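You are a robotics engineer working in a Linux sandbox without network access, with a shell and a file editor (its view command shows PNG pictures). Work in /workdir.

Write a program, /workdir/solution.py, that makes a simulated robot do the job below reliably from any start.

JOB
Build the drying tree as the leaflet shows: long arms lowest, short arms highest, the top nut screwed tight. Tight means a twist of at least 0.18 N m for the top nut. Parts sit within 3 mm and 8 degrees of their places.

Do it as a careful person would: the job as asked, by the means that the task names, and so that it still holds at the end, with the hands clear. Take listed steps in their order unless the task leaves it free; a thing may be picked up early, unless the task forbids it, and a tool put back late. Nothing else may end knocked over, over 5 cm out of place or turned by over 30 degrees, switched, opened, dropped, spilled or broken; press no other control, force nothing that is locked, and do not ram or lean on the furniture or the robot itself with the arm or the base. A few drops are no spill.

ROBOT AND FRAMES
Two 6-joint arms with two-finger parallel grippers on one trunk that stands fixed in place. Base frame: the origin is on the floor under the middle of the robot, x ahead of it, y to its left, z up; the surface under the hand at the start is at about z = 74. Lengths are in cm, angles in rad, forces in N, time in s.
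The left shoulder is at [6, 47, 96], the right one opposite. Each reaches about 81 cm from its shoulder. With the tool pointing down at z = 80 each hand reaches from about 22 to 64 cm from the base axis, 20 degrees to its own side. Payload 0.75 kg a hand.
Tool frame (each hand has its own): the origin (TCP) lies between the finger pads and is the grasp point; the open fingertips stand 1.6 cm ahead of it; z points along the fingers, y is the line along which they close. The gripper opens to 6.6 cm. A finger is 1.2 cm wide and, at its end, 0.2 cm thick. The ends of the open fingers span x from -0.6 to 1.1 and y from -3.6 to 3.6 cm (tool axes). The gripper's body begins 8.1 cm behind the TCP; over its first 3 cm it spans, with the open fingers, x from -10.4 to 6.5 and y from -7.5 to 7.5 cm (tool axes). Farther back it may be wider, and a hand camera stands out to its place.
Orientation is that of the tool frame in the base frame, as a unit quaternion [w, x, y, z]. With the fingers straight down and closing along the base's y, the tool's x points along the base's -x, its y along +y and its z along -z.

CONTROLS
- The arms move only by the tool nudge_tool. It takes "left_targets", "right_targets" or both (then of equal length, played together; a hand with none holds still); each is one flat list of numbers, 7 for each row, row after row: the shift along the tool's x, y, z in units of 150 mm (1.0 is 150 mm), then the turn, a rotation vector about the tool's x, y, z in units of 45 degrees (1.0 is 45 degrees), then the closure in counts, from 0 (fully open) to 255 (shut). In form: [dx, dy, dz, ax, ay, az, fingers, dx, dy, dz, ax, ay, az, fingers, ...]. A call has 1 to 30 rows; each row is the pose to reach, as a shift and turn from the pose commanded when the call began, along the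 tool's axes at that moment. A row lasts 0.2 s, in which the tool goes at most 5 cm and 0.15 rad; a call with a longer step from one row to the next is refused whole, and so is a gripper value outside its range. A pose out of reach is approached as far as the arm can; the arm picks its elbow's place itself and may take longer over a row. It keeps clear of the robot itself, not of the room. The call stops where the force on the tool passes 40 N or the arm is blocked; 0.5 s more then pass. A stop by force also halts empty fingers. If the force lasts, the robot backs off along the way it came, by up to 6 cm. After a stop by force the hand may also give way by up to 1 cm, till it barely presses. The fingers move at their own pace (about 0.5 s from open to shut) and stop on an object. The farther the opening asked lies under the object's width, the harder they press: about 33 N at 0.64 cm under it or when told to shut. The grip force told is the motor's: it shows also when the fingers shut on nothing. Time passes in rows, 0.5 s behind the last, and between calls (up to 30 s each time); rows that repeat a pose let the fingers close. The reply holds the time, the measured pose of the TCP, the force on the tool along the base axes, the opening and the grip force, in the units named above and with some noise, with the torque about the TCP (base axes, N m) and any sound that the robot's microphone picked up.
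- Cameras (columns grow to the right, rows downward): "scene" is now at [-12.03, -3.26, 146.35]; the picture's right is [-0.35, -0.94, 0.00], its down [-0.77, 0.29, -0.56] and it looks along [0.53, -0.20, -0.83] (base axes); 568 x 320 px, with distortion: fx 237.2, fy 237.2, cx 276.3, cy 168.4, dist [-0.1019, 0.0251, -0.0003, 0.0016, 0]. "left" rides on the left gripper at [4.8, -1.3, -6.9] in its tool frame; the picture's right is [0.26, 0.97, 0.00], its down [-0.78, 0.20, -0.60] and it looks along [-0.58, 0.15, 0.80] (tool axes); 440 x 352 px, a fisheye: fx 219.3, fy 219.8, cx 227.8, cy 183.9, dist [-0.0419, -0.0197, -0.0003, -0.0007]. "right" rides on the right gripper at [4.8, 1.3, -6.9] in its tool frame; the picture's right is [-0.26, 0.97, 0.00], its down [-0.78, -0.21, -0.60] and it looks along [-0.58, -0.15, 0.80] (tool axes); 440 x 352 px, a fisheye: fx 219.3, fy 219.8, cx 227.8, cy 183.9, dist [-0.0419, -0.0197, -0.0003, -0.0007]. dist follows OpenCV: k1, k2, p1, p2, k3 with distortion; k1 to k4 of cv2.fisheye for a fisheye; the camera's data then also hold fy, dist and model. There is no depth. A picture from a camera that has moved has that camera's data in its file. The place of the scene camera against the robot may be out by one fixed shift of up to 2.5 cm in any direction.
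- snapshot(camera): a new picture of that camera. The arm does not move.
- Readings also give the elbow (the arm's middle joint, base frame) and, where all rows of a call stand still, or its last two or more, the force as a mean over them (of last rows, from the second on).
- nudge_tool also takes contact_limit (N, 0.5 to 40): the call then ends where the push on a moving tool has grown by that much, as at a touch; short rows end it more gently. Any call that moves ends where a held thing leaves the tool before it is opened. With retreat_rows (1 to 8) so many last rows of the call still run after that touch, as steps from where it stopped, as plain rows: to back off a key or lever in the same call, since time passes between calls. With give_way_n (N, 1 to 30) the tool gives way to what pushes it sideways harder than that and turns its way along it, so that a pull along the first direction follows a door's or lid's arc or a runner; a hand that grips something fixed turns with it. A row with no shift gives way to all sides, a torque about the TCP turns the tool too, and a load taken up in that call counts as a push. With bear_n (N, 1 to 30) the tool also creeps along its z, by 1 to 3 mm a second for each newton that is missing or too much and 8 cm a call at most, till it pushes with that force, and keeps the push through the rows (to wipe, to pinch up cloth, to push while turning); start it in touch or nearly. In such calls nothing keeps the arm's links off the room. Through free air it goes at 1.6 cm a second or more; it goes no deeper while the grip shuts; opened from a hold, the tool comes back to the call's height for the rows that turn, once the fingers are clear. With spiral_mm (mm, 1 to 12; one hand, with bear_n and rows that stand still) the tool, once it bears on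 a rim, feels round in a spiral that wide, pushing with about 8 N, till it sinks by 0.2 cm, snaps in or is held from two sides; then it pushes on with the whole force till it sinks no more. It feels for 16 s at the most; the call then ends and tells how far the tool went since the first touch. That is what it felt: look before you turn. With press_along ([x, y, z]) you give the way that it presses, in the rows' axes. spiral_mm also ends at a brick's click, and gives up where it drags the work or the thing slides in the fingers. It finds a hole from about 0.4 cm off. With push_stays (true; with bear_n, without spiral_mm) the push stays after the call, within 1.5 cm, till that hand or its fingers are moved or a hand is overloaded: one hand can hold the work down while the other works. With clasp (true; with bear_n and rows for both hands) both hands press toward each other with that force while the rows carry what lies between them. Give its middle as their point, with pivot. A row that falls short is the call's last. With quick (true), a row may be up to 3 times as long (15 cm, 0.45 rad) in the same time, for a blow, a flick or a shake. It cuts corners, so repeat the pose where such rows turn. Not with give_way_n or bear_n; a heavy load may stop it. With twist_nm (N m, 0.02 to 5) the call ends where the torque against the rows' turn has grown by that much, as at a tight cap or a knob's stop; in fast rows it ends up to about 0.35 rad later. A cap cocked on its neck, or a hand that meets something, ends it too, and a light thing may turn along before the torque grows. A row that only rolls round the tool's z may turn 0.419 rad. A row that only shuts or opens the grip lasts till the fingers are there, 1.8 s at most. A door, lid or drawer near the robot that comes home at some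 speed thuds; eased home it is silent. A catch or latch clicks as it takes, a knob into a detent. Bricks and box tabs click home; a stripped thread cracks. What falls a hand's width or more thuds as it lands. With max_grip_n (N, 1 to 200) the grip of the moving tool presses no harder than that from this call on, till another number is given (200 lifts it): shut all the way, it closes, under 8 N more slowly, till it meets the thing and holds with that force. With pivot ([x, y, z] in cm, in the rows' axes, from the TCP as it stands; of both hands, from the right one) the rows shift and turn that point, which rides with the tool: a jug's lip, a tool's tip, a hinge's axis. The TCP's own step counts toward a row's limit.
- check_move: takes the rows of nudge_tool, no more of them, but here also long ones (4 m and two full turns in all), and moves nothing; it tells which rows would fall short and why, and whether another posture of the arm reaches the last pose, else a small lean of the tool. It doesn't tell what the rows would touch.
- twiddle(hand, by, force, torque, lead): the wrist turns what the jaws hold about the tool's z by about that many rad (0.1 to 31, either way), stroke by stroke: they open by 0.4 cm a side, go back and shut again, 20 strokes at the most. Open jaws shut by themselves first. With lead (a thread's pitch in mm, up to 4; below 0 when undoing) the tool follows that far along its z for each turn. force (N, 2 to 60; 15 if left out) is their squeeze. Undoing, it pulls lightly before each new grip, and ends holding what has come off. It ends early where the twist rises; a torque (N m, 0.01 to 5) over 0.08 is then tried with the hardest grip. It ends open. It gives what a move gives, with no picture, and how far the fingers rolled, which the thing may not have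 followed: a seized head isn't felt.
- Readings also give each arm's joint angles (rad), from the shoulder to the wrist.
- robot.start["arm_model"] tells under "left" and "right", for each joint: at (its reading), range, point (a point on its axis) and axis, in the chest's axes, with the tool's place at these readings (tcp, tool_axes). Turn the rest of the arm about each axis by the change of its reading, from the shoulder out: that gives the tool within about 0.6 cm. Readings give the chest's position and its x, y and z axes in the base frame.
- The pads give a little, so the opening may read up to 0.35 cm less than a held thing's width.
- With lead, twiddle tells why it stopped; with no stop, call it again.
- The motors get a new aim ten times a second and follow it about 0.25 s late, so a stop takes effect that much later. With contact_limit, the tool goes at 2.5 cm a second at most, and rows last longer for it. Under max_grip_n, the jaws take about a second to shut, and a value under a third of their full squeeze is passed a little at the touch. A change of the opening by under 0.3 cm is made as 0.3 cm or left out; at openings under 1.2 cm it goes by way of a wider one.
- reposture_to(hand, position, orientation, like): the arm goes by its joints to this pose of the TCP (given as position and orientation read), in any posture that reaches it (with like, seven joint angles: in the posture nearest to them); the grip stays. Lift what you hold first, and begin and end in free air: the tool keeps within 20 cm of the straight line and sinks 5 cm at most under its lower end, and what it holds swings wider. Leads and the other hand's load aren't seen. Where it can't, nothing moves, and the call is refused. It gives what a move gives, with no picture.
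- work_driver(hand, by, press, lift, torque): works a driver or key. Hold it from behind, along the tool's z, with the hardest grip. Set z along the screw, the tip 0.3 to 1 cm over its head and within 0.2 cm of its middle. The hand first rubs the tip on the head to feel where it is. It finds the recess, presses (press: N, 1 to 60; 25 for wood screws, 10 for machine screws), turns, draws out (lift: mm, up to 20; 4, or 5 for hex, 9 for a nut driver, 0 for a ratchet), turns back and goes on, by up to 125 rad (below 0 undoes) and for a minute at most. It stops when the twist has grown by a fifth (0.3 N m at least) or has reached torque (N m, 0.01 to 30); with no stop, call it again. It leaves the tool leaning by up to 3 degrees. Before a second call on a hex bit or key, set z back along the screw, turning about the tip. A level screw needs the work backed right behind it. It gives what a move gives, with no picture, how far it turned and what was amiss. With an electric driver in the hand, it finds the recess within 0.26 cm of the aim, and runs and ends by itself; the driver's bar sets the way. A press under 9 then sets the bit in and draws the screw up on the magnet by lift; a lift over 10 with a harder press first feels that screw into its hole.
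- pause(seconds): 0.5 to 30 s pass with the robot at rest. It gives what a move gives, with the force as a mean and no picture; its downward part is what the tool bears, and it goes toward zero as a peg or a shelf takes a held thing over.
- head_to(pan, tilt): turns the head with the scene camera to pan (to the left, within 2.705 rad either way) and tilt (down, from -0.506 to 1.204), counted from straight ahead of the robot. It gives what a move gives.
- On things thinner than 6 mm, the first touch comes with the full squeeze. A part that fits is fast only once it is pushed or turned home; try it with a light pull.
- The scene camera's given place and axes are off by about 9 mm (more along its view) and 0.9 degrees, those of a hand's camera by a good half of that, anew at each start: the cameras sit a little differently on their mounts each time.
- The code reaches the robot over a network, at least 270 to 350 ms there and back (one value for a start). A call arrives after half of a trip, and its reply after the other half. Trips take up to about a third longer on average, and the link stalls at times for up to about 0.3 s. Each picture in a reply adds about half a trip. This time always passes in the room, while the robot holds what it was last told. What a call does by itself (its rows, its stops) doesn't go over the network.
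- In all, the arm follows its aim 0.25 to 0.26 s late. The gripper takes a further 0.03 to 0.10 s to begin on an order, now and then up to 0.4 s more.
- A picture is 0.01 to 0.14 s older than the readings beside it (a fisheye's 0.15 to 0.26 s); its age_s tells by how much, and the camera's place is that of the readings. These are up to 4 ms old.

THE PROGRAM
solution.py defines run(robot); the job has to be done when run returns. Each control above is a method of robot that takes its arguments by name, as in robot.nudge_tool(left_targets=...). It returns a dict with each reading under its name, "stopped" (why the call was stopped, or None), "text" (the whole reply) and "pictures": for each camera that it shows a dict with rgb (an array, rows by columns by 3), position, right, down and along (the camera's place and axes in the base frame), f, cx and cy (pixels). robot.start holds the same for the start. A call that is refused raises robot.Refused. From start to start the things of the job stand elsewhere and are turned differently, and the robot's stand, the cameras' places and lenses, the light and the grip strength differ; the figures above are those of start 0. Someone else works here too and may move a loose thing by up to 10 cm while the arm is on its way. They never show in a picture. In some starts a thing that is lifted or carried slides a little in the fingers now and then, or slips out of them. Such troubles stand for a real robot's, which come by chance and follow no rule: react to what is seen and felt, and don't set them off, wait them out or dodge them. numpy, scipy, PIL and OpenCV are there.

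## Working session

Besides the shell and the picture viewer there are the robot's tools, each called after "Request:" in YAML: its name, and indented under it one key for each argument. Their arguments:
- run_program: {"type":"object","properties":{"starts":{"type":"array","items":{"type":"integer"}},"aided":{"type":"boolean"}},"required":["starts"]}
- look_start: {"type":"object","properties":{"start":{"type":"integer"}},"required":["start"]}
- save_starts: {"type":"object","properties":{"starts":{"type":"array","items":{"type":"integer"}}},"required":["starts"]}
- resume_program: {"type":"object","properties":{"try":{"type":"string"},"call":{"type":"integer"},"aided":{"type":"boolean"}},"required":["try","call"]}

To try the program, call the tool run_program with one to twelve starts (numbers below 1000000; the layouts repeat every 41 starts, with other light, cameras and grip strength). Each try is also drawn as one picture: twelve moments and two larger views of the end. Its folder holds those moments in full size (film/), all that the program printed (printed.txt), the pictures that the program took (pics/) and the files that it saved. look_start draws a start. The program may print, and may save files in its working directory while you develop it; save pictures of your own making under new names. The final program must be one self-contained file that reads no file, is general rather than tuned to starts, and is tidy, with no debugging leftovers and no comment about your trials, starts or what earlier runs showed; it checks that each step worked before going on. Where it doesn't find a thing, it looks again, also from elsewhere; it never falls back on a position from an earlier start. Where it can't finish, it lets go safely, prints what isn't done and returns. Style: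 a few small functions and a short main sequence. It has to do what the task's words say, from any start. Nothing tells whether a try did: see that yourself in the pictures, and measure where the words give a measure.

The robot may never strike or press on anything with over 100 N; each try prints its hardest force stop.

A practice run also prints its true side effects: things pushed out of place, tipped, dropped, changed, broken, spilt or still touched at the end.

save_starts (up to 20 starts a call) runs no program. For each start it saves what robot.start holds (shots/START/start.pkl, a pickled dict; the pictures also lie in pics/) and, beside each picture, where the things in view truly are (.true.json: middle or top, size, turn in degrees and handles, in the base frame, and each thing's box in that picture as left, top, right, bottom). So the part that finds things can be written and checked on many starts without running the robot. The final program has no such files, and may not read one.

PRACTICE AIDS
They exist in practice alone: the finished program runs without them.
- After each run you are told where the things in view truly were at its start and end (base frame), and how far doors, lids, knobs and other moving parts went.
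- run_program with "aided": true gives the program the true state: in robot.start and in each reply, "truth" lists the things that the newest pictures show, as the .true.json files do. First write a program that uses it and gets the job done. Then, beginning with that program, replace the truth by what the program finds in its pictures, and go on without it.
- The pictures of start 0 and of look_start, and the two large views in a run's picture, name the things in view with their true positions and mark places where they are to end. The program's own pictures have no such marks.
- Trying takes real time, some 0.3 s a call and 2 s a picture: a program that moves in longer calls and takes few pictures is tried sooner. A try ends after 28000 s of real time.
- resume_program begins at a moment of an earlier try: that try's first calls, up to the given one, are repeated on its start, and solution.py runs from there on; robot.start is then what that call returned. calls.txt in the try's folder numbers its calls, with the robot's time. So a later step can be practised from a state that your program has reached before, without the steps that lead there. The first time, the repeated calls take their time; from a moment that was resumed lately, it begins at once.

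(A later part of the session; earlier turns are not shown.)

```bash
cd /workdir && cat src/p1_geometry.py src/p2_shapes.py src/p3_vision.py
```

```text
"""Builds the drying tree: foot, dish, three storeys (post, hub, four arms) and the top nut.

Lengths are in cm and angles in rad. A pose is a 4x4 matrix in the base frame. Every part is found
by fitting its edges in the hand cameras' pictures; every move is checked against all known parts.
"""
import itertools
from collections import Counter
from contextlib import suppress
from copy import copy
from functools import cache, cached_property, partial

import cv2
import numpy as np
from scipy import ndimage
from scipy.linalg import block_diag
from scipy.optimize import least_squares
from scipy.spatial.distance import cdist

TABLE = 74.0


class Trouble(Exception):
    """A step did not work."""


class NoWay(Trouble):
    """A move was not begun, as things stand in its way."""


class Lost(Trouble):
    """A part is not where it was thought to be."""

    def __init__(self, part, why):
        super().__init__(f"the {part.kind} {why}")
        self.part = part


class Dropped(Lost):
    """A part has left the jaws."""


# ------------------------------------------------------------------ poses and the arms' geometry

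def pose(place=(0, 0, 0), turn=(0, 0, 0)):
    """The pose with this place and this rotation (a vector or a matrix)."""
    T = np.eye(4)
    T[:3, 3] = place
    T[:3, :3] = turn if np.ndim(turn) == 2 else cv2.Rodrigues(np.array(turn, float))[0]
    return T


def spin(axis, angle):
    """A turn about the x (0), y (1) or z (2) axis."""
    T, i, j = np.eye(4), (axis + 1) % 3, (axis + 2) % 3
    T[i, i] = T[j, j] = np.cos(angle)
    T[j, i] = np.sin(angle)
    T[i, j] = -T[j, i]
    return T


def inverse(T):
    return pose(-T[:3, :3].T @ T[:3, 3], T[:3, :3].T)


def carry(T, points):
    return np.asarray(points, float) @ T[:3, :3].T + T[:3, 3]


def screw(T):
    """A pose as six numbers: its place and its rotation vector."""
    return np.r_[T[:3, 3], cv2.Rodrigues(T[:3, :3].copy())[0].ravel()]


def unscrew(x):
    return pose(x[:3], x[3:6])


def gap(A, B):
    """The shift and the turn, along the base axes, that lead from pose A to pose B."""
    return screw(pose(B[:3, 3] - A[:3, 3], B[:3, :3] @ A[:3, :3].T))


def raised(T, height):
    return pose((0, 0, height)) @ T


def length(v):
    return np.linalg.norm(v, axis=-1)


def unit(v):
    return v / (length(v)[..., None] + 1e-12)


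DOWN = spin(1, np.pi)
MIRROR = {"right": np.eye(4), "left": np.diag([1.0, -1, 1, 1])}
SHOULDER, UPPER_ARM, FOREARM, HAND = pose((6, -47, 96)), pose((6, 0, 30)), pose((0, 0, 30)), pose((0, 0, 20))
JOINT_LOW = np.array([-1.6, -1.2, 0.4, -2.8, 0.3, -3.0])
JOINT_HIGH = np.array([2.2, 1.21, 2.95, 2.8, 2.15, 3.0])


def links(side, q):
    """The poses of the elbow, the wrist and the tool at the joint angles q."""
    elbow = SHOULDER @ spin(2, q[0]) @ spin(1, q[1]) @ UPPER_ARM
    wrist = elbow @ spin(1, q[2]) @ FOREARM
    tool = wrist @ spin(2, q[3]) @ spin(1, q[4]) @ spin(2, q[5]) @ HAND
    return [MIRROR[side] @ T @ MIRROR[side] for T in (elbow, wrist, tool)]


def tool_at(side, q):
    return links(side, q)[2]


def joints_for(side, T, straightest=0.0):
    """The joint angles for a tool pose; where the pose is too far, the arm points at it with the elbow at its straightest."""
    T = MIRROR[side] @ T @ MIRROR[side]
    wrist = T[:3, 3] - HAND[2, 3] * T[:3, 2] - SHOULDER[:3, 3]
    upper, fore, crank = length(UPPER_ARM[:3, 3]), FOREARM[2, 3], np.arctan2(UPPER_ARM[0, 3], UPPER_ARM[2, 3])
    bend = max(np.arccos(np.clip((wrist @ wrist - upper ** 2 - fore ** 2) / (2 * upper * fore), -1, 1)), straightest - crank)
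    waist = np.arctan2(wrist[1], wrist[0])
    lean = np.arctan2(length(wrist[:2]), wrist[2]) - np.arctan2(fore * np.sin(bend), upper + fore * np.cos(bend))
    M = (spin(2, waist) @ spin(1, lean + bend)).T @ T
    return np.array([waist, lean - crank, bend + crank, np.arctan2(M[1, 2], M[0, 2]),
                     np.arccos(np.clip(M[2, 2], -1, 1)), np.arctan2(M[2, 1], -M[2, 0])])


def jacobian(side, q, held=np.eye(4)):
    """How a pose that rides with the tool moves with each joint (6 x 6, base axes)."""
    T = tool_at(side, q) @ held
    return np.array([gap(T, tool_at(side, q + step) @ held) for step in np.eye(6) * 1e-4]).T / 1e-4


def looking(place, heading, pitch=0.0, roll=0.0):
    """A downward tool pose whose camera faces the heading; pitch lifts its gaze."""
    return pose(place) @ spin(2, heading) @ spin(1, -pitch) @ spin(0, roll) @ DOWN


# ------------------------------------------------------------------ the shapes of the parts

def ring(radius, corners=32):
    angles = (np.arange(corners) + 0.5) * 2 * np.pi / corners
    return np.c_[np.cos(angles), np.sin(angles)] * radius / np.cos(np.pi / corners)


def square(long, wide=None, middle=(0, 0)):
    return np.array([[1, 1], [-1, 1], [-1, -1], [1, -1]]) * [long / 2, (wide or long) / 2] + middle


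def layer(height, outline):
    return np.c_[outline, np.full(len(outline), height)]


UP = np.array([0.0, 0, 1])
SLABS = np.array([spin(2, k * np.pi / 8)[:3, 0] for k in range(8)] + [UP])


class Shape:
    """Convex solids, each a stack of (height, outline), and the rims of hollows in the first one.

    A solid's bulk is where its slabs cross. Its edges are sampled: place, direction and the two faces.
    The samples of a long edge weigh less, as they err alike. Each solid's edges may be eased with a radius.
    """

    def __init__(self, colour, solids, hollows=(), turns=4, eased=(0, 0, 0)):
        self.colour, self.turns = colour, turns
        solids = [[layer(*level) for level in solid] for solid in solids]
        spans = [np.vstack(solid) @ SLABS.T for solid in solids]
        self.low, self.high = np.array([s.min(0) for s in spans]), np.array([s.max(0) for s in spans])
        edges = [(*edge, k) for k, solid in enumerate(solids) for edge in self.edges_of(solid)]
        for rim in (layer(*hollow) for hollow in hollows):
            edges += [(a, b, UP, unit(np.cross(UP, b - a)), False, 0) for a, b in zip(rim, np.roll(rim, -1, 0))]
        samples = [(a + (b - a) * (i + 0.5) / n, unit(b - a), 15 / (15 + n), *rest) for a, b, *rest in edges
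                   for n in [max(1, round(length(b - a) / 0.25))] for i in range(n)]
        self.points, self.along, self.weight, self.face, self.next_face, self.rounded, self.solid = map(np.array, zip(*samples))
        self.eased = np.array(eased)[self.solid, None]
        self.middle = (self.points.min(0) + self.points.max(0)) / 2
        self.inner = np.array([np.vstack(solid).mean(0) for solid in solids])
        self.skin = self.points[np.unique(np.round(self.points / 0.9), axis=0, return_index=True)[1]]

    @staticmethod
    def edges_of(layers):
        sides = [unit(np.cross(np.roll(a, -1, 0) - a, b - a)) for a, b in zip(layers, layers[1:])]
        caps = np.tile(UP, (len(layers[0]), 1))
        for corners, below, above in zip(layers, [-caps] + sides, sides + [caps]):
            yield from zip(corners, np.roll(corners, -1, 0), below, above, (below * above).sum(1) > 0.6)
        for a, b, side in zip(layers, layers[1:], sides):
            yield from zip(a, b, np.roll(side, 1, 0), side, itertools.repeat(len(a) > 8))


def column(outline, bottom, top):
    return [(bottom, outline), (top, outline)]


def arm_shape(long):
    """Its origin is where the peg leaves the bar; the bar runs along x."""
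    return Shape("wood", [column(square(long, 1.2, (long / 2 - 0.6, 0)), 0, 1.2),
                          [(-1.8, square(0.55))] + column(square(0.9), -1.55, 0),
                          column(square(0.98, 0.94, (long - 1.1, 0)), 1.2, 2.1)], turns=1, eased=(0.09, 0, 0.09))


HOLES = [spin(2, k * np.pi / 2) @ pose((2.06, 0, 2.0)) for k in range(4)]
SHAPES = {
    "foot": Shape("dark", [column(ring(8, 64), 0, 0.9) + [(1.2, ring(7.7, 64))], column(ring(1.3), 1.2, 3.0), column(square(1.2), 3.0, 5.8)]),
    "dish": Shape("green", [[(0, ring(6.6, 64)), (1.4, ring(7.1, 64))]],
                  [(1.4, ring(6.4, 64)), (1.7, ring(1.8)), (1.7, ring(1.35))], turns=0),
    "post": Shape("pale", [column(ring(1.3), 0, 7.5), column(square(1.2), 7.5, 12.3)], eased=(0, 0.06)),
    "top post": Shape("metal", [column(ring(1.3), 0, 7.5), column(square(1.16), 7.5, 9.55), column(ring(0.4, 16), 9.55, 10.9)]),
    "hub": Shape("green", [column(ring(2.95, 8), 0, 2.0)],
                 [(2.0, square(1.24))] + [(2.0, square(0.93, 0.93, hole[:2, 3])) for hole in HOLES]),
    "nut": Shape("green", [column(ring(1.15), 0, 1.95), column(ring(1.7), 1.95, 3.15) + [(3.7, ring(1.2))]], turns=0),
    "long arm": arm_shape(18.6), "medium arm": arm_shape(15.6), "short arm": arm_shape(12.6),
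}
ARMS = ["long arm", "medium arm", "short arm"]
ORDER = ["foot", "dish", "post", "hub", *["long arm"] * 4, "post", "hub", *["medium arm"] * 4,
         "top post", "hub", *["short arm"] * 4, "nut"]


def rests(kind):
    """The ways in which a part may rest on the table."""
    shape, side = SHAPES[kind], np.pi / 2
    if "arm" in kind:
        turns = [spin(0, side), spin(0, -side), spin(1, 1.85 / shape.high[0, 0]), spin(0, np.pi) @ spin(1, 0.9 / shape.high[0, 0])]
    else:
        turns = [spin(1, lean) for lean in {"foot": [0], "dish": [0], "nut": [0, 1.3, np.pi]}.get(kind, [0, side])]
    return [raised(T, TABLE - carry(T, shape.points)[:, 2].min()) for T in turns]


class Part:
    def __init__(self, kind, T):
        self.kind, self.shape, self.T = kind, SHAPES[kind], T

    @property
    def middle(self):
        return carry(self.T, self.shape.middle)

    @property
    def skin(self):
        return carry(self.T, self.shape.skin)

    @property
    def surfaced(self):
        """Its pose, raised where it seems sunk into the table."""
        return raised(self.T, max(TABLE - self.skin[:, 2].min(), 0))


class Bulk:
    """The space that some parts take up."""

    def __init__(self, parts):
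        self.axes, self.low, self.high = np.zeros((0, 9, 3)), np.zeros((0, 9)), np.zeros((0, 9))
        for part in parts:
            axes = SLABS @ part.T[:3, :3].T
            self.axes = np.r_[self.axes, [axes] * len(part.shape.low)]
            self.low = np.r_[self.low, part.shape.low + axes @ part.T[:3, 3]]
            self.high = np.r_[self.high, part.shape.high + axes @ part.T[:3, 3]]

    def across(self, points):
        return (points @ self.axes.reshape(-1, 3).T).reshape(len(points), *self.low.shape)

    def distance(self, points):
        """How far at least each point is from the nearest solid; below zero it is inside."""
        at = self.across(points)
        return np.maximum(self.low - at, at - self.high).max(2).min(1, initial=99)

    def hides(self, points, eye, margin):
        """Which solid, grown by the margin, stands between which point and the eye."""
        at = self.across(points)
        way = self.across(eye[None]) - at + 1e-9
        first, second = (self.low - margin - at) / way, (self.high + margin - at) / way
        return np.minimum(first, second).max(2).clip(0) < np.maximum(first, second).min(2).clip(None, 1)


# ------------------------------------------------------------------ pictures

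FINGER_OUTLINE = np.array([[2.2, 3.5, -5.4], [1.517, 1.638, -1.65], [0.91, 0, 1.745],
                           [-0.091, -0.048, 1.582], [-2.033, 0.502, -3.65], [-3.2, 0.85, -7]])


def camera_pose(picture):
    u, _, v = np.linalg.svd(np.c_[picture["right"], picture["down"], picture["along"]])
    return pose(picture["position"], u @ v)


def pick_out(image, pixels):
    pixels = np.asarray(pixels, np.float32)
    flat = np.r_[pixels.reshape(-1, 2), np.zeros((-pixels[..., 0].size % 1024 + 1024, 2), np.float32)].reshape(-1, 1024, 2)
    values = cv2.remap(image, flat, None, cv2.INTER_LINEAR).reshape(-1, *image.shape[2:])
    return values[:pixels[..., 0].size].reshape(pixels.shape[:-1] + image.shape[2:])


def ramp(value, start, end):
    return np.clip((value - start) / (end - start), 0, 1)


class View:
    """One picture of a hand's fisheye camera, with the pose that it was taken from."""

    def __init__(self, picture, hand, balls=()):
        self.hand, self.width, self.balls, self.jaw = hand, hand.width, balls, None
        self.read = joints_for(hand.side, camera_pose(picture) @ inverse(hand.stated_mount))
        self.rgb = cv2.GaussianBlur(picture["rgb"].astype(np.float32), (0, 0), 0.6)
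        self.focus, self.centre = np.array([picture["f"], picture["fy"]]), np.array([picture["cx"], picture["cy"]])
        self.bend = np.array(picture["dist"], float)
        self.place()

    def place(self):
        self.T = tool_at(self.hand.side, self.read + self.hand.offset) @ self.hand.mount

    @property
    def eye(self):
        return self.T[:3, 3]

    def project(self, points, T=None):
        x, y, z = np.moveaxis(carry(inverse(self.T if T is None else T), points), -1, 0)
        off = np.hypot(x, y) + 1e-9
        angle = np.minimum(np.arctan2(off, z), 1.5)
        scale = angle * np.polyval(np.r_[self.bend[::-1], 1], angle * angle) / off
        return np.stack([x * scale, y * scale], -1) * self.focus + self.centre

    def onto(self, pixels, height):
        """Where the rays through some pixels meet a level plane."""
        flat = cv2.fisheye.undistortPoints(((pixels - self.centre) / self.focus)[None], np.eye(3), self.bend)[0]
        rays = layer(1, flat) @ self.T[:3, :3].T
        return self.eye + rays * ((height - self.eye[2]) / np.minimum(rays[:, 2], -1e-3))[:, None]

    def fingers(self, steps=12):
        """The outlines of the two fingers in the tool's frame."""
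        outline = np.vstack([np.linspace(a, b, steps) for a, b in zip(FINGER_OUTLINE, FINGER_OUTLINE[1:])])
        return [(outline + [0, self.width / 2, 0]) * [1, sign, 1] for sign in (1, -1)]

    @cached_property
    def clear(self):
        """1 where the picture shows the room, 0 where it shows the robot or nothing."""
        return self.past_fingers((1, -1))

    def past_fingers(self, sides):
        rows, columns = np.indices(self.rgb.shape[:2])
        clear = np.uint8(np.hypot(columns - self.centre[0], rows - self.centre[1]) < 0.97 * self.focus[0])
        for sign in sides:
            outline = np.r_[self.fingers()[sign < 0], np.linspace([-3.2, 6 * sign, -8], [2.2, 9 * sign, -6], 8)]
            cv2.fillPoly(clear, [np.int32(self.project(outline, self.hand.mount).round())], 0)
        for *middle, radius in self.balls:
            size = self.focus[0] * (radius + 0.25) / max(length(middle - self.eye), radius)
            cv2.circle(clear, np.int32(self.project(middle)), int(size), 0, -1)
        return cv2.erode(clear, np.ones((5, 5)), borderValue=0).astype(np.float32)

    def sees(self, points):
        """Which points neither the robot nor a mask hides; a finger hides nothing on the camera's side of its pad."""
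        pixels = self.project(points)
        between = abs(points[:, 1]) < self.width / 2 + 0.15
        return (pick_out(self.clear, pixels) > 0.99) | (self.jaw is not None and between & (pick_out(self.jaw, pixels) > 0.99))

    def without(self, parts):
        """The same picture with some parts masked out."""
        view = copy(self)
        view.clear = self.clear.copy()
        for part in parts:
            piece = part.shape.solid * 100 + (part.shape.points[:, 0] // 3 if "arm" in part.kind else 0)
            for k in np.unique(piece):
                outline = cv2.convexHull(np.int32(self.project(carry(part.T, part.shape.points[piece == k])).round()))
                cv2.drawContours(view.clear, [outline], 0, 0, -1)
                cv2.drawContours(view.clear, [outline], 0, 0, 5)
        return view

    def riding(self):
        """The same picture, placed in the tool's frame."""
        view = self.without([])
        view.T, view.jaw = self.hand.mount, self.past_fingers([sign for sign in (1, -1) if sign * self.hand.mount[1, 3] > self.width / 2])
        return view

    @cached_property
    def colours(self):
        """How well each pixel fits each colour, judged against the colour of the table."""
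        red, green, blue = np.moveaxis(np.log((self.rgb + 8) / (self.hand.white + 8)), -1, 0)
        warm, leafy, light = (red - blue) / self.hand.vivid, (green - (red + blue) / 2) / self.hand.vivid, (red + green + blue) / 3
        maps = {"green": ramp(leafy - 0.12 * warm.clip(0), 0.08, 0.18),
                "wood": ramp(warm, 0.24, 0.42) * ramp(light, -1.6, -1.2) * ramp(leafy + 0.02 * ramp(light, -0.3, 0), 0, 0.04),
                "rack": ramp(warm, 0.16, 0.3) * ramp(light, -0.5, -0.8) * ramp(leafy, 0.02, -0.01)}
        grey = 1 - np.maximum.reduce(list(maps.values()))
        maps.update(dark=grey * ramp(light, -0.3, -0.5), pale=grey * ramp(light, -0.9, -0.6), black=grey * ramp(light, -1.0, -1.2))
        maps["metal"] = np.maximum(maps["pale"], 0.8 * (1 - maps["wood"]) * (1 - maps["black"]))  # it mirrors what is near
        maps["foreign"] = np.maximum(ramp(warm, 0.05, 0.12), ramp(light, -0.35, -0.55))
        maps["mesh"] = ramp(cv2.GaussianBlur(abs(light - cv2.GaussianBlur(light, (0, 0), 2)).clip(0, 0.06), (0, 0), 3), 0.012, 0.025)
        return {name: np.uint8(255 * share) for name, share in maps.items()}

    def shows(self, colour, pixels):
        return pick_out(self.colours[colour], pixels) / 255


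# ------------------------------------------------------------------ fitting parts to pictures

def outline_of(part, view, others=()):
    """The edge samples that the camera sees: place, outward normal, direction, whether it is a silhouette, and weight."""
    shape, eye = part.shape, carry(inverse(part.T), view.eye)
    sight = eye - shape.points
    front, next_front = (sight * shape.face).sum(1) > 0, (sight * shape.next_face).sum(1) > 0
    seen = np.flatnonzero(np.where(shape.rounded, front != next_front, front | next_front))
    normal = unit(np.cross(sight[seen], shape.along[seen]))
    corner, silhouette = (shape.face + shape.next_face)[seen], (front != next_front)[seen]
    normal *= np.sign((normal * corner).sum(1))[:, None]
    points, turn = carry(part.T, shape.points[seen]), part.T[:3, :3].T
    hidden = Bulk([part]).hides(points, view.eye, -0.02)
    hidden[np.arange(len(seen)), shape.solid[seen]] = False
    keep = ~hidden.any(1) & view.sees(points)
    keep[keep] = ~Bulk([other for other in others if other is not part]).hides(points[keep], view.eye, 0.05).any(1)
    points += shape.eased[seen] * (np.where(silhouette[:, None], normal, unit(corner)) - corner) @ turn
    return points[keep], normal[keep] @ turn, shape.along[seen][keep] @ turn, silhouette[keep], shape.weight[seen][keep]


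def edges_near(part, view, others, reach):
    """Looks for the part's edges within so many pixels: samples, normals, misses (cm), pixels per cm, trust and more."""
    points, normal, along, silhouette, weight = outline_of(part, view, others)
    pixels = view.project(points)
    outward = (view.project(points + 0.01 * normal) - pixels) / 0.01
    steps = np.arange(-reach - 2, reach + 2.1, 0.5)
    line = pixels[:, None] + steps[:, None] * unit(outward)[:, None]
    aside = unit(view.project(points + 0.01 * along) - pixels)[:, None]
    profile = sum(pick_out(view.rgb, line + k * aside) for k in (-1, 0, 1)) / 3
    slope = length(profile[:, 2:] - profile[:, :-2])
    before, peak, after = slope[:, 2:-4], slope[:, 3:-3], slope[:, 4:-2]
    own = view.shows("pale" if part.kind == "foot" else part.shape.colour, line)
    if part.kind == "foot":
        own = np.where((carry(inverse(part.T), points)[:, 2] > 1.1)[:, None], own, view.shows("dark", line))
    inside, outside = own[:, 1:-7], own[:, 7:-1] * silhouette[:, None]
    score = (np.sqrt(peak) * (peak >= before) * (peak >= after) * np.exp(-0.7 * (steps[4:-4] / reach) ** 2)
             * (0.1 + inside) * (1 - 0.5 * outside))
    best = np.arange(len(points)), score.argmax(1)
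    found = steps[4:-4][best[1]] + 0.25 * (before - after)[best] / np.minimum((before - 2 * peak + after)[best], -1e-6)
    trust = ramp(peak[best], 3, 14) * inside[best] * (score[best] > 0)
    return points, normal, found / length(outward), length(outward), trust, silhouette, weight


def leeway(shift, turn, axes=np.eye(3)):
    """How far a pose may be off along and about some axes, as a covariance in the base frame."""
    spread = np.kron(np.eye(2), axes) * np.r_[np.broadcast_to(shift, 3), np.broadcast_to(turn, 3)]
    return spread @ spread.T


def tied(parts, about, together, play=1.0):
    """The leeway of some parts that move about a point nearly as one."""
    levers = np.vstack([np.eye(6) - np.kron([[0, 1], [0, 0]], np.cross(np.eye(3), part.middle - about)) for part in parts])
    return levers @ together @ levers.T + block_diag(*[leeway(0.03 * play, 0.015 * play)] * len(parts))


def nudged(T, about, step):
    return pose(about + step[:3], step[3:]) @ pose(-about) @ T


def fit(parts, views, part_leeway, view_leeway, others=(), reaches=(6, 4, 2.5, 1.5, 1.5)):
    """Moves parts and views within their leeway till the edges agree; gives how the views were moved.

    A part may look a third of a pixel fatter or slimmer than it is, which must not be taken for its distance.
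    """
    prior = np.linalg.inv(block_diag(*part_leeway, *(view_leeway or [leeway(1e-4, 1e-5)] * len(views))))
    moved = np.zeros(len(prior))
    for reach in reaches:
        terms = []
        for (i, part), (j, view) in itertools.product(enumerate(parts), enumerate(views, len(parts))):
            points, normal, miss, scale, trust, silhouette, weight = edges_near(part, view, others, reach)
            rows = np.c_[normal, np.cross(points - part.middle, normal), -normal, -np.cross(points - view.eye, normal)]
            terms.append((np.r_[6 * i:6 * i + 6, 6 * j:6 * j + 6], rows * scale[:, None], miss * scale, trust * weight, silhouette))
        step = np.zeros(len(prior))
        for softness in (reach, reach / 2, reach / 3, reach / 4):
            matrix, pull = prior.copy(), -prior @ moved
            for index, rows, miss, trust, silhouette in terms:
                weight = trust / (1 + ((miss - rows @ step[index]) / softness) ** 2)
                weighted = rows.T * weight - np.outer(rows.T @ (weight * silhouette), weight * silhouette) / (weight @ silhouette + 9)
                matrix[np.ix_(index, index)] += weighted @ rows
                pull[index] += weighted @ miss
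            step = np.linalg.solve(matrix, pull)
        moved += step
        for thing, about, its_step in zip([*parts, *views], [p.middle for p in parts] + [v.eye for v in views],
                                          step.reshape(-1, 6)):
            thing.T = nudged(thing.T, about, its_step)
    return moved[6 * len(parts):]


def support(part, views, others=()):
    """How many of the part's edge samples the pictures bear out, and how many they should show."""
    sightings = [edges_near(part, view, others, 1.5) for view in views]
    return (sum((trust * ramp(abs(miss * scale), 1.4, 0.7)).sum() for _, _, miss, scale, trust, *_ in sightings),
            sum(len(sighting[0]) for sighting in sightings))


VIEW_LEEWAY = leeway(0.15, 0.005)  # what the joints' offsets leave unexplained of a camera's pose
CLOSE_LEEWAY = leeway(0.02, 0.002)  # the same between pictures that are taken a few cm apart


class Trial:
    """Some parts as they are fitted from guessed poses, and how well the pictures then bear them out."""

    def __init__(self, parts, poses, views, its_leeway, others, reach, view_leeway=CLOSE_LEEWAY):
        self.parts, taken_from = [Part(part.kind, T) for part, T in zip(parts, poses)], [view.T for view in views]
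        others = [other for other in others if other not in parts] + self.parts
        fit(self.parts, views, [its_leeway], [view_leeway] * len(views), others, [r for r in (12, 9, 6, 4, 2.5, 1.5, 1.5) if r <= reach])
        good, seen = np.transpose([support(part, views, others) for part in self.parts])
        self.merit, self.share, self.shares = (good - 0.35 * seen).sum(), good.sum() / max(seen.sum(), 40), good / seen.clip(40)
        good, seen = support(self.parts[0], views[-1:], others)
        self.still_there = good > 0.28 * seen - 5
        for view, T in zip(views, taken_from):
            view.T = T


def refit(parts, views, its_leeway, others=(), lookalikes=(), guesses=(), **options):
    """The best fit of some parts: from where they are, from moves that hardly change their looks and, at need, from others."""
    def tried(move, reach, doubt):
        trial = Trial(parts, [move @ part.T for part in parts], views, its_leeway, others, reach, **options)
        trial.merit -= doubt * len(views)
        return trial

    trials = [tried(np.eye(4), 4, 0), tried(np.eye(4), 12, 2), *(tried(move, 9, 4) for move in lookalikes)]
    share = max(trial.share for trial in trials)
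    if share < 0.65:
        trials += [trial for move in guesses if (trial := tried(move, 9, 8)).share > share + 0.12]
    return max(trials, key=lambda trial: trial.merit)
```

```bash
cd /workdir && cat src/p4_hand.py src/p5_calibrate.py
```

```text
# ------------------------------------------------------------------ moving a hand

OPEN = 6.6
PAD = np.array([0.4, 0, 1.0])  # the middle between the pads, in the tool's frame
FRICTION = np.array([5.5, 8, 8, 3, 2, 6]) * 1e-3  # how far each joint's aim leads it before it slides
STIFFNESS = np.array([43, 265, 227, 10.4, 37.1, 10.4])  # N m per rad


def beads(xs, ys, zs, radius):
    return [(x, y, z, radius) for x in xs for y in ys for z in zs]


FINGER = np.array(beads((0.2, 0.62), [0.22], [1.35], 0.32) + beads((0.0, 0.85), [0.4], [0.6], 0.45)
                  + beads((-0.3, 1.1), [0.65], [-0.4], 0.6) + beads((-0.6, 0.45, 1.5), [1.05], [-1.6], 0.8)
                  + beads((-0.9, 0.5, 1.9), [1.5], [-3.1], 1.1) + beads((-1.6, 0.35, 2.3), [1.7], (-5, -7), 1.45))
BODY = np.array(beads((-5, -7.5, -10), (-1.2, 1.2), (-11, -13), 2.3) + beads((-0.7, 1.7), np.linspace(-6.2, 6.2, 7), [-9.3], 2.0)
                + beads([-1], (-1, 1), (-12.5, -16), 3.8) + [(4.7, 1.3, -8.5, 2.5), (3.5, 0, -11.5, 2.5)])


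def gripper_balls(width):
    """The right gripper in its tool's frame, as balls (x, y, z, radius)."""
    finger = FINGER + [0, width / 2, 0, 0]
    return np.r_[finger, finger * [1, -1, 1, 1], BODY]


class Hand:
    """One arm with its gripper and camera. Joint angles are true ones: the readings plus an offset."""

    def __init__(self, robot, side):
        self.robot, self.side, self.shoulder = robot, side, (MIRROR[side] @ SHOULDER)[:3, 3]
        self.offset, self.lead = np.zeros(6), np.zeros(6)
        self.closure, self.held, self.hold, self.grip, self.fellow = 0, None, None, None, None
        self.note(robot.start)
        self.stated_mount = inverse(tool_at(side, self.read)) @ camera_pose(robot.start["pictures"][side])
        self.mount, self.white, self.vivid = self.stated_mount, None, None
        self.blank = View(robot.start["pictures"][side], self)  # shows what the open fingers hide

    def note(self, reply):
        w, *v = unit(np.array(reply[self.side + "_orientation"], float))
        turn = unit(np.array(v)) * 2 * np.arctan2(length(v), w)
        self.read = joints_for(self.side, pose(reply[self.side + "_position"], turn))
        self.width = reply[self.side + "_grip_width"]
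        self.force = np.array(reply.get(self.side + "_mean force", reply[self.side + "_force"]))
        self.reply = reply

    @property
    def q(self):
        return self.read + self.offset

    @property
    def tool(self):
        return tool_at(self.side, self.q)

    def room(self, q):
        """How far the joints are from their nearest limit in a posture; below zero it is out of reach."""
        return min((q - self.offset - JOINT_LOW).min(), (JOINT_HIGH - q + self.offset).min())

    def reachable(self, q):
        """The nearest to a posture that the joints can get to by the short way round."""
        read = self.read + (q - self.q + np.pi) % (2 * np.pi) - np.pi
        return read.clip(np.minimum(JOINT_LOW, self.read), np.maximum(JOINT_HIGH, self.read)) + self.offset

    def toward(self, T):
        """The posture for a tool pose, or the one that stretches toward it."""
        return joints_for(self.side, T, min(JOINT_LOW[2], self.read[2]) + self.offset[2])

    def balls(self, q=None, width=None):
        """The arm as balls: its gripper, then seven from the wrist on and five from the elbow on."""
        elbow, wrist, tool = links(self.side, self.q if q is None else q)
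        gripper = gripper_balls(width or self.width) @ MIRROR[self.side]
        limbs = np.r_[np.linspace(wrist[:3, 3], elbow[:3, 3], 7, endpoint=False),
                      np.linspace(elbow[:3, 3], self.shoulder, 5)]
        return np.r_[np.c_[carry(tool, gripper[:, :3]), gripper[:, 3]], np.c_[limbs, np.full(12, 4.5)]]

    def play(self, aims, pressing=False, **options):
        """Sends joint aims, one a row. Unless it presses, a joint that has slid is taken to be led by its friction."""
        back, before = inverse(tool_at(self.side, self.read + self.lead)), self.q
        units = np.repeat([15, np.pi / 4], 3)
        rows = [np.r_[screw(back @ tool_at(self.side, aim - self.offset)) / units, self.closure] for aim in aims]
        try:
            reply = self.robot.nudge_tool(**{self.side + "_targets": np.ravel(rows).tolist()}, **options)
        except self.robot.Refused as refusal:
            raise Trouble(f"a move of the {self.side} hand was refused: {refusal}") from None
        self.note(reply)
        self.lead = np.zeros(6) if reply["stopped"] else aims[-1] - self.q
        if not (pressing or reply["stopped"]):
            moved = self.q - before
            self.lead = np.where(abs(moved) > 0.008, FRICTION * np.sign(moved), self.lead.clip(-FRICTION, FRICTION))
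        self.fellow.note(reply)
        if self.held:
            self.held.T = self.tool @ self.hold
        for hand in (self, self.fellow):
            if hand.held and abs(hand.width - hand.grip.width) > 0.45:
                part, hand.held = hand.held, None
                raise Dropped(part, f"has slipped from the {hand.side} hand")
        return not reply["stopped"]

    def follow(self, path, speed=3.5):
        """Runs along a list of postures at so many cm a row, starting and ending gently."""
        path = np.array([self.q + self.lead, *path])
        fine = np.vstack([np.linspace(a, b, 20, endpoint=False) for a, b in zip(path, path[1:])] + [path[-1:]])
        tools = [tool_at(self.side, q) for q in fine]
        steps = np.array([gap(A, B) for A, B in zip(tools, tools[1:])])
        rows = np.r_[0, np.cumsum(np.maximum.reduce([length(steps[:, :3]) / speed, length(steps[:, 3:]) / 0.12,
                                                      abs(np.diff(fine, axis=0)).max(1) / 0.14]) + 1e-9)]
        calls = int(rows[-1] // 20) + 1
        share = rows[-1] / calls
        ease = np.minimum(np.minimum(*np.array([[1], [-1]]) * np.arange(int(share) + 3) + [[1], [int(share) + 3]]), 3)
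        for call in range(calls):
            at = share * (call + np.cumsum(ease) / ease.sum()) if share > 1 else [share / 2, share]
            aims = np.array([np.interp(at, rows, joint) for joint in fine.T]).T
            moved = aims[-1] - aims[max(len(aims) - 4, 0)]
            push = FRICTION * np.tanh(moved / 0.004)
            if not self.play([*(aims + push), aims[-1] + push]):
                raise Trouble(f"the {self.side} hand was stopped: {self.reply['stopped']}")

    def shift(self, path, push=0.0, **options):
        """A small move along some postures, with the joints' friction taken up first so that they start together."""
        change = path[-1] - self.q
        lead = np.where(abs(change) > 5e-4, FRICTION * np.sign(change), self.lead.clip(-FRICTION, FRICTION) / 2)
        return self.play([q + lead + push for q in (*path, path[-1])], **options)

    def glide(self, goal, held=np.eye(4), speed=0.5, **options):
        """Takes a pose that rides with the tool straight to the goal, at so many cm a row, as far as the arm reaches."""
        start = self.tool @ held
        way = gap(start, goal)
        rows = int(np.clip(max(length(way[:3]) / speed, length(way[3:]) / 0.05), 2, 28))
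        poses = [nudged(start, start[:3, 3], way * (k + 1) / rows) for k in range(rows)]
        return self.shift([self.reachable(self.toward(T @ inverse(held))) for T in poses], **options)

    def correction(self, goal, held, leading=1, about=UP):
        """The change of the wrist and one more joint that gives a riding pose the goal's place and its turn about an axis."""
        change, joints, wanted = np.zeros(6), [leading, 3, 4, 5], block_diag(np.eye(3), about)
        for _ in range(2):
            miss = gap(tool_at(self.side, self.q + change) @ held, goal)
            change[joints] += np.linalg.solve(wanted @ jacobian(self.side, self.q + change, held)[:, joints], wanted @ miss)
        return change

    def settle(self, goal, held):
        """Takes up what a move has left between a riding pose and its goal; tells whether it is about there."""
        along = self.tool[:3, 2]
        leading = np.argmax(abs(along @ jacobian(self.side, self.q)[:3, :3]) * [1, 1.5, 1])
        for leave in np.linspace(0.13, 0.34, 8):
            miss = gap(self.tool @ held, goal)
            if abs(miss[2]) < leave and length(miss[:2]) < leave + 0.07:
                break
            self.shift(np.linspace(self.q, self.q + self.correction(goal, held, leading, along), 4)[1:])
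        return length(gap(self.tool @ held, goal)[:3]) < 0.6

    def dip(self, goal, held, depth, lead=0.013, wiggle=0.0):
        """Sets the wrist for a riding pose to pass through the goal, and takes it to some depth by the shoulder alone.

        The other joints are left to their friction, which would bend the way if they moved.
        """
        change = self.correction(goal, held)
        turn = self.correction(goal @ spin(2, wiggle), held) - change
        drop = change[1] + depth / -jacobian(self.side, self.q, held)[2, 1]
        wrist, shoulder = self.q + change * [0, 0, 0, 1, 1, 1], np.eye(6)[1]
        shares = [(0, 0), (0.4, 0), (0.7, 0), (1, 0)] + ([(1, 1), (1, -1), (1, 0)] if wiggle else []) + [(1, 0)]
        self.play([wrist + shoulder * (drop * part + lead * np.sign(drop)) + turn * way for part, way in shares], pressing=True)

    def effort(self, force, held):
        """How far the joints' aims must lead them for a riding point to push with a force."""
        return jacobian(self.side, self.q, held)[:3].T @ force / 100 / STIFFNESS

    def relax(self):
        self.play(np.linspace(self.q + self.lead, self.q, 5)[1:], pressing=True)

    def roll(self, change, **options):
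        """Turns the downward tool about the line between its pads, by the wrist alone; tells whether nothing stopped it."""
        start, step = self.q + self.lead, np.eye(6)[5] * MIRROR[self.side][1, 1] * change
        pads, aims = tool_at(self.side, start) @ pose(PAD), np.linspace(start, start + step, int(abs(change) / 0.14) + 2)
        for q in aims:
            q[3:5] += np.linalg.solve(jacobian(self.side, q, pose(PAD))[:2, 3:5], gap(tool_at(self.side, q) @ pose(PAD), pads)[:2])
        return self.play([*aims[1:], aims[-1]], pressing=True, **options)

    @property
    def rolled(self):
        return self.q[5] * MIRROR[self.side][1, 1]

    @property
    def twist(self):
        """The torque with which the tool turns about its z, with the wrist's friction."""
        return -self.tool[:3, 2] @ self.reply[self.side + "_torque"]

    def jaws(self, width, **options):
        self.closure = float(np.clip(255 * (1 - width / OPEN), 0, 255))
        self.play([self.q + self.lead] * 5, pressing=True, **options)


# ------------------------------------------------------------------ calibrating the hands

OFFSET_SPREAD = np.radians([1.5, 1.5, 1.5, 3, 3, 3])


def palette(views):
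    """The table's colour in some pictures, and how vivid the wood on it looks."""
    spots = layer(TABLE, np.mgrid[26:62, -55:55].reshape(2, -1).T)
    seen = np.vstack([pick_out(v.rgb, v.project(spots))[pick_out(v.clear, v.project(spots)) > 0.99] for v in views])
    white = np.median(seen[seen.mean(1) > 0.5 * np.percentile(seen.mean(1), 80)], axis=0)
    red, green, blue = np.log((seen + 8) / (white + 8)).T
    wood = (red - blue > 0.3) & (red > green) & (red > -0.3)
    return white, np.median(np.r_[(red - blue)[wood] / 0.6, 1])


def true_mount(views):
    """Where the camera sits on its gripper, from the dark outlines that the fingers leave in every picture."""
    view = views[0]
    shade = np.percentile([v.rgb.mean(2) for v in views], 70, axis=0)
    patches, _ = ndimage.label(ndimage.binary_opening(shade > 0.55 * view.hand.white.mean(), iterations=2))
    room = ndimage.binary_fill_holes(patches == np.bincount(patches[patches > 0]).argmax())
    depth = np.where(room, ndimage.distance_transform_edt(room) - 0.5, 0.5 - ndimage.distance_transform_edt(~room))
    tips = np.vstack([outline[14:46] for outline in view.fingers()])

    def misses(x):
        pixels = view.project(tips, view.hand.stated_mount @ unscrew(x))
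        return np.r_[ndimage.map_coordinates(depth, pixels.T[::-1], order=1, mode="nearest"), x[3:] * 120]

    x = least_squares(misses, np.zeros(6), loss="soft_l1", f_scale=3).x
    return view.hand.stated_mount @ unscrew(least_squares(misses, x, loss="soft_l1", f_scale=0.5).x)


def landmarks(view):
    """The round parts that a picture shows whole: kind, and middle in the camera's frame."""
    for kind, size in (("foot", 16), ("dish", 14.2), ("hub", 6)):
        mask = cv2.morphologyEx(np.uint8((view.colours[SHAPES[kind].colour] > 127) * view.clear), cv2.MORPH_OPEN, np.ones((3, 3)))
        for outline in cv2.findContours(mask, cv2.RETR_EXTERNAL, cv2.CHAIN_APPROX_NONE)[0]:
            whole = pick_out(cv2.erode(view.clear, np.ones((3, 3))), outline[:, 0]).mean() > 0.9
            flat = np.float32(view.onto(outline[:, 0].astype(float), TABLE + 1)[:, :2])
            middle, sides, _ = cv2.minAreaRect(flat)
            if (whole and len(outline) > 40 and 0.8 * size < min(sides) < 1.25 * size and max(sides) < 1.7 * size
                    and cv2.contourArea(flat) > 0.65 * np.prod(sides) and length(np.r_[middle] - view.eye[:2]) < 42):
                yield kind, carry(inverse(view.T), [*middle, TABLE + 1])


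def rough_offsets(hands, views):
    """Finds the joints' offsets with which all pictures put the landmarks in the same places."""
    sightings = [(view, *landmark) for view in views for landmark in landmarks(view)]

    def places(x):
        for hand, offset in zip(hands, x.reshape(2, 6) * OFFSET_SPREAD):
            hand.offset = offset
        for view in views:
            view.place()
        rays = np.array([view.T[:3, :3] @ point for view, _, point in sightings])
        return np.array([view.eye + ray * (TABLE + 1 - view.eye[2]) / ray[2] for (view, *_), ray in zip(sightings, rays)])

    if len(sightings) < 8:
        raise Trouble("too few parts are in view to calibrate the cameras")
    kinds, x = np.array([kind for _, kind, _ in sightings]), np.zeros(12)
    for gate in (5, 3, 1.5):
        near = cdist(places(x), places(x)) < np.where(kinds == "hub", gate, 3 * gate)
        first, second = np.nonzero(np.triu(near & (kinds == kinds[:, None]), 1))
        x = least_squares(lambda x: np.r_[(lambda p: p[first] - p[second])(places(x)).ravel(), 0.3 * x], x,
                          loss="cauchy", f_scale=gate / 4).x
    places(x)


def calibrate(hands, parts, views, doubt, others=()):
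    """Fits all parts and views at once, the views tied together by their hand's offsets, and corrects those."""
    effect = np.zeros((len(views), 6, 2, 6))
    for k, view in enumerate(views):
        view.place()
        effect[k, :, hands.index(view.hand)] = jacobian(view.hand.side, view.read + view.hand.offset, view.hand.mount)
    effect, spread = effect.reshape(-1, 12), np.diag(np.tile(OFFSET_SPREAD * doubt, 2) ** 2)
    together = effect @ spread @ effect.T + block_diag(*[VIEW_LEEWAY] * len(views))
    moved = fit(parts, views, [resting_leeway(part) for part in parts], [together], [*parts, *others])
    for hand, change in zip(hands, (spread @ effect.T @ np.linalg.solve(together, moved)).reshape(2, 6)):
        hand.offset = hand.offset + change


def resting_leeway(part):
    """Whatever lies on the table itself is level and at a known height."""
    corners, upward = carry(part.T, part.shape.points), part.T[2, :3] if "arm" in part.kind else part.T[2, 2]
    if abs(corners[:, 2].min() - TABLE) < 0.15 and abs(upward).max() > 0.9995:
        return leeway((1, 1, 0.01), (0.002, 0.002, 0.2))
    return leeway(0.5, 0.1)
```

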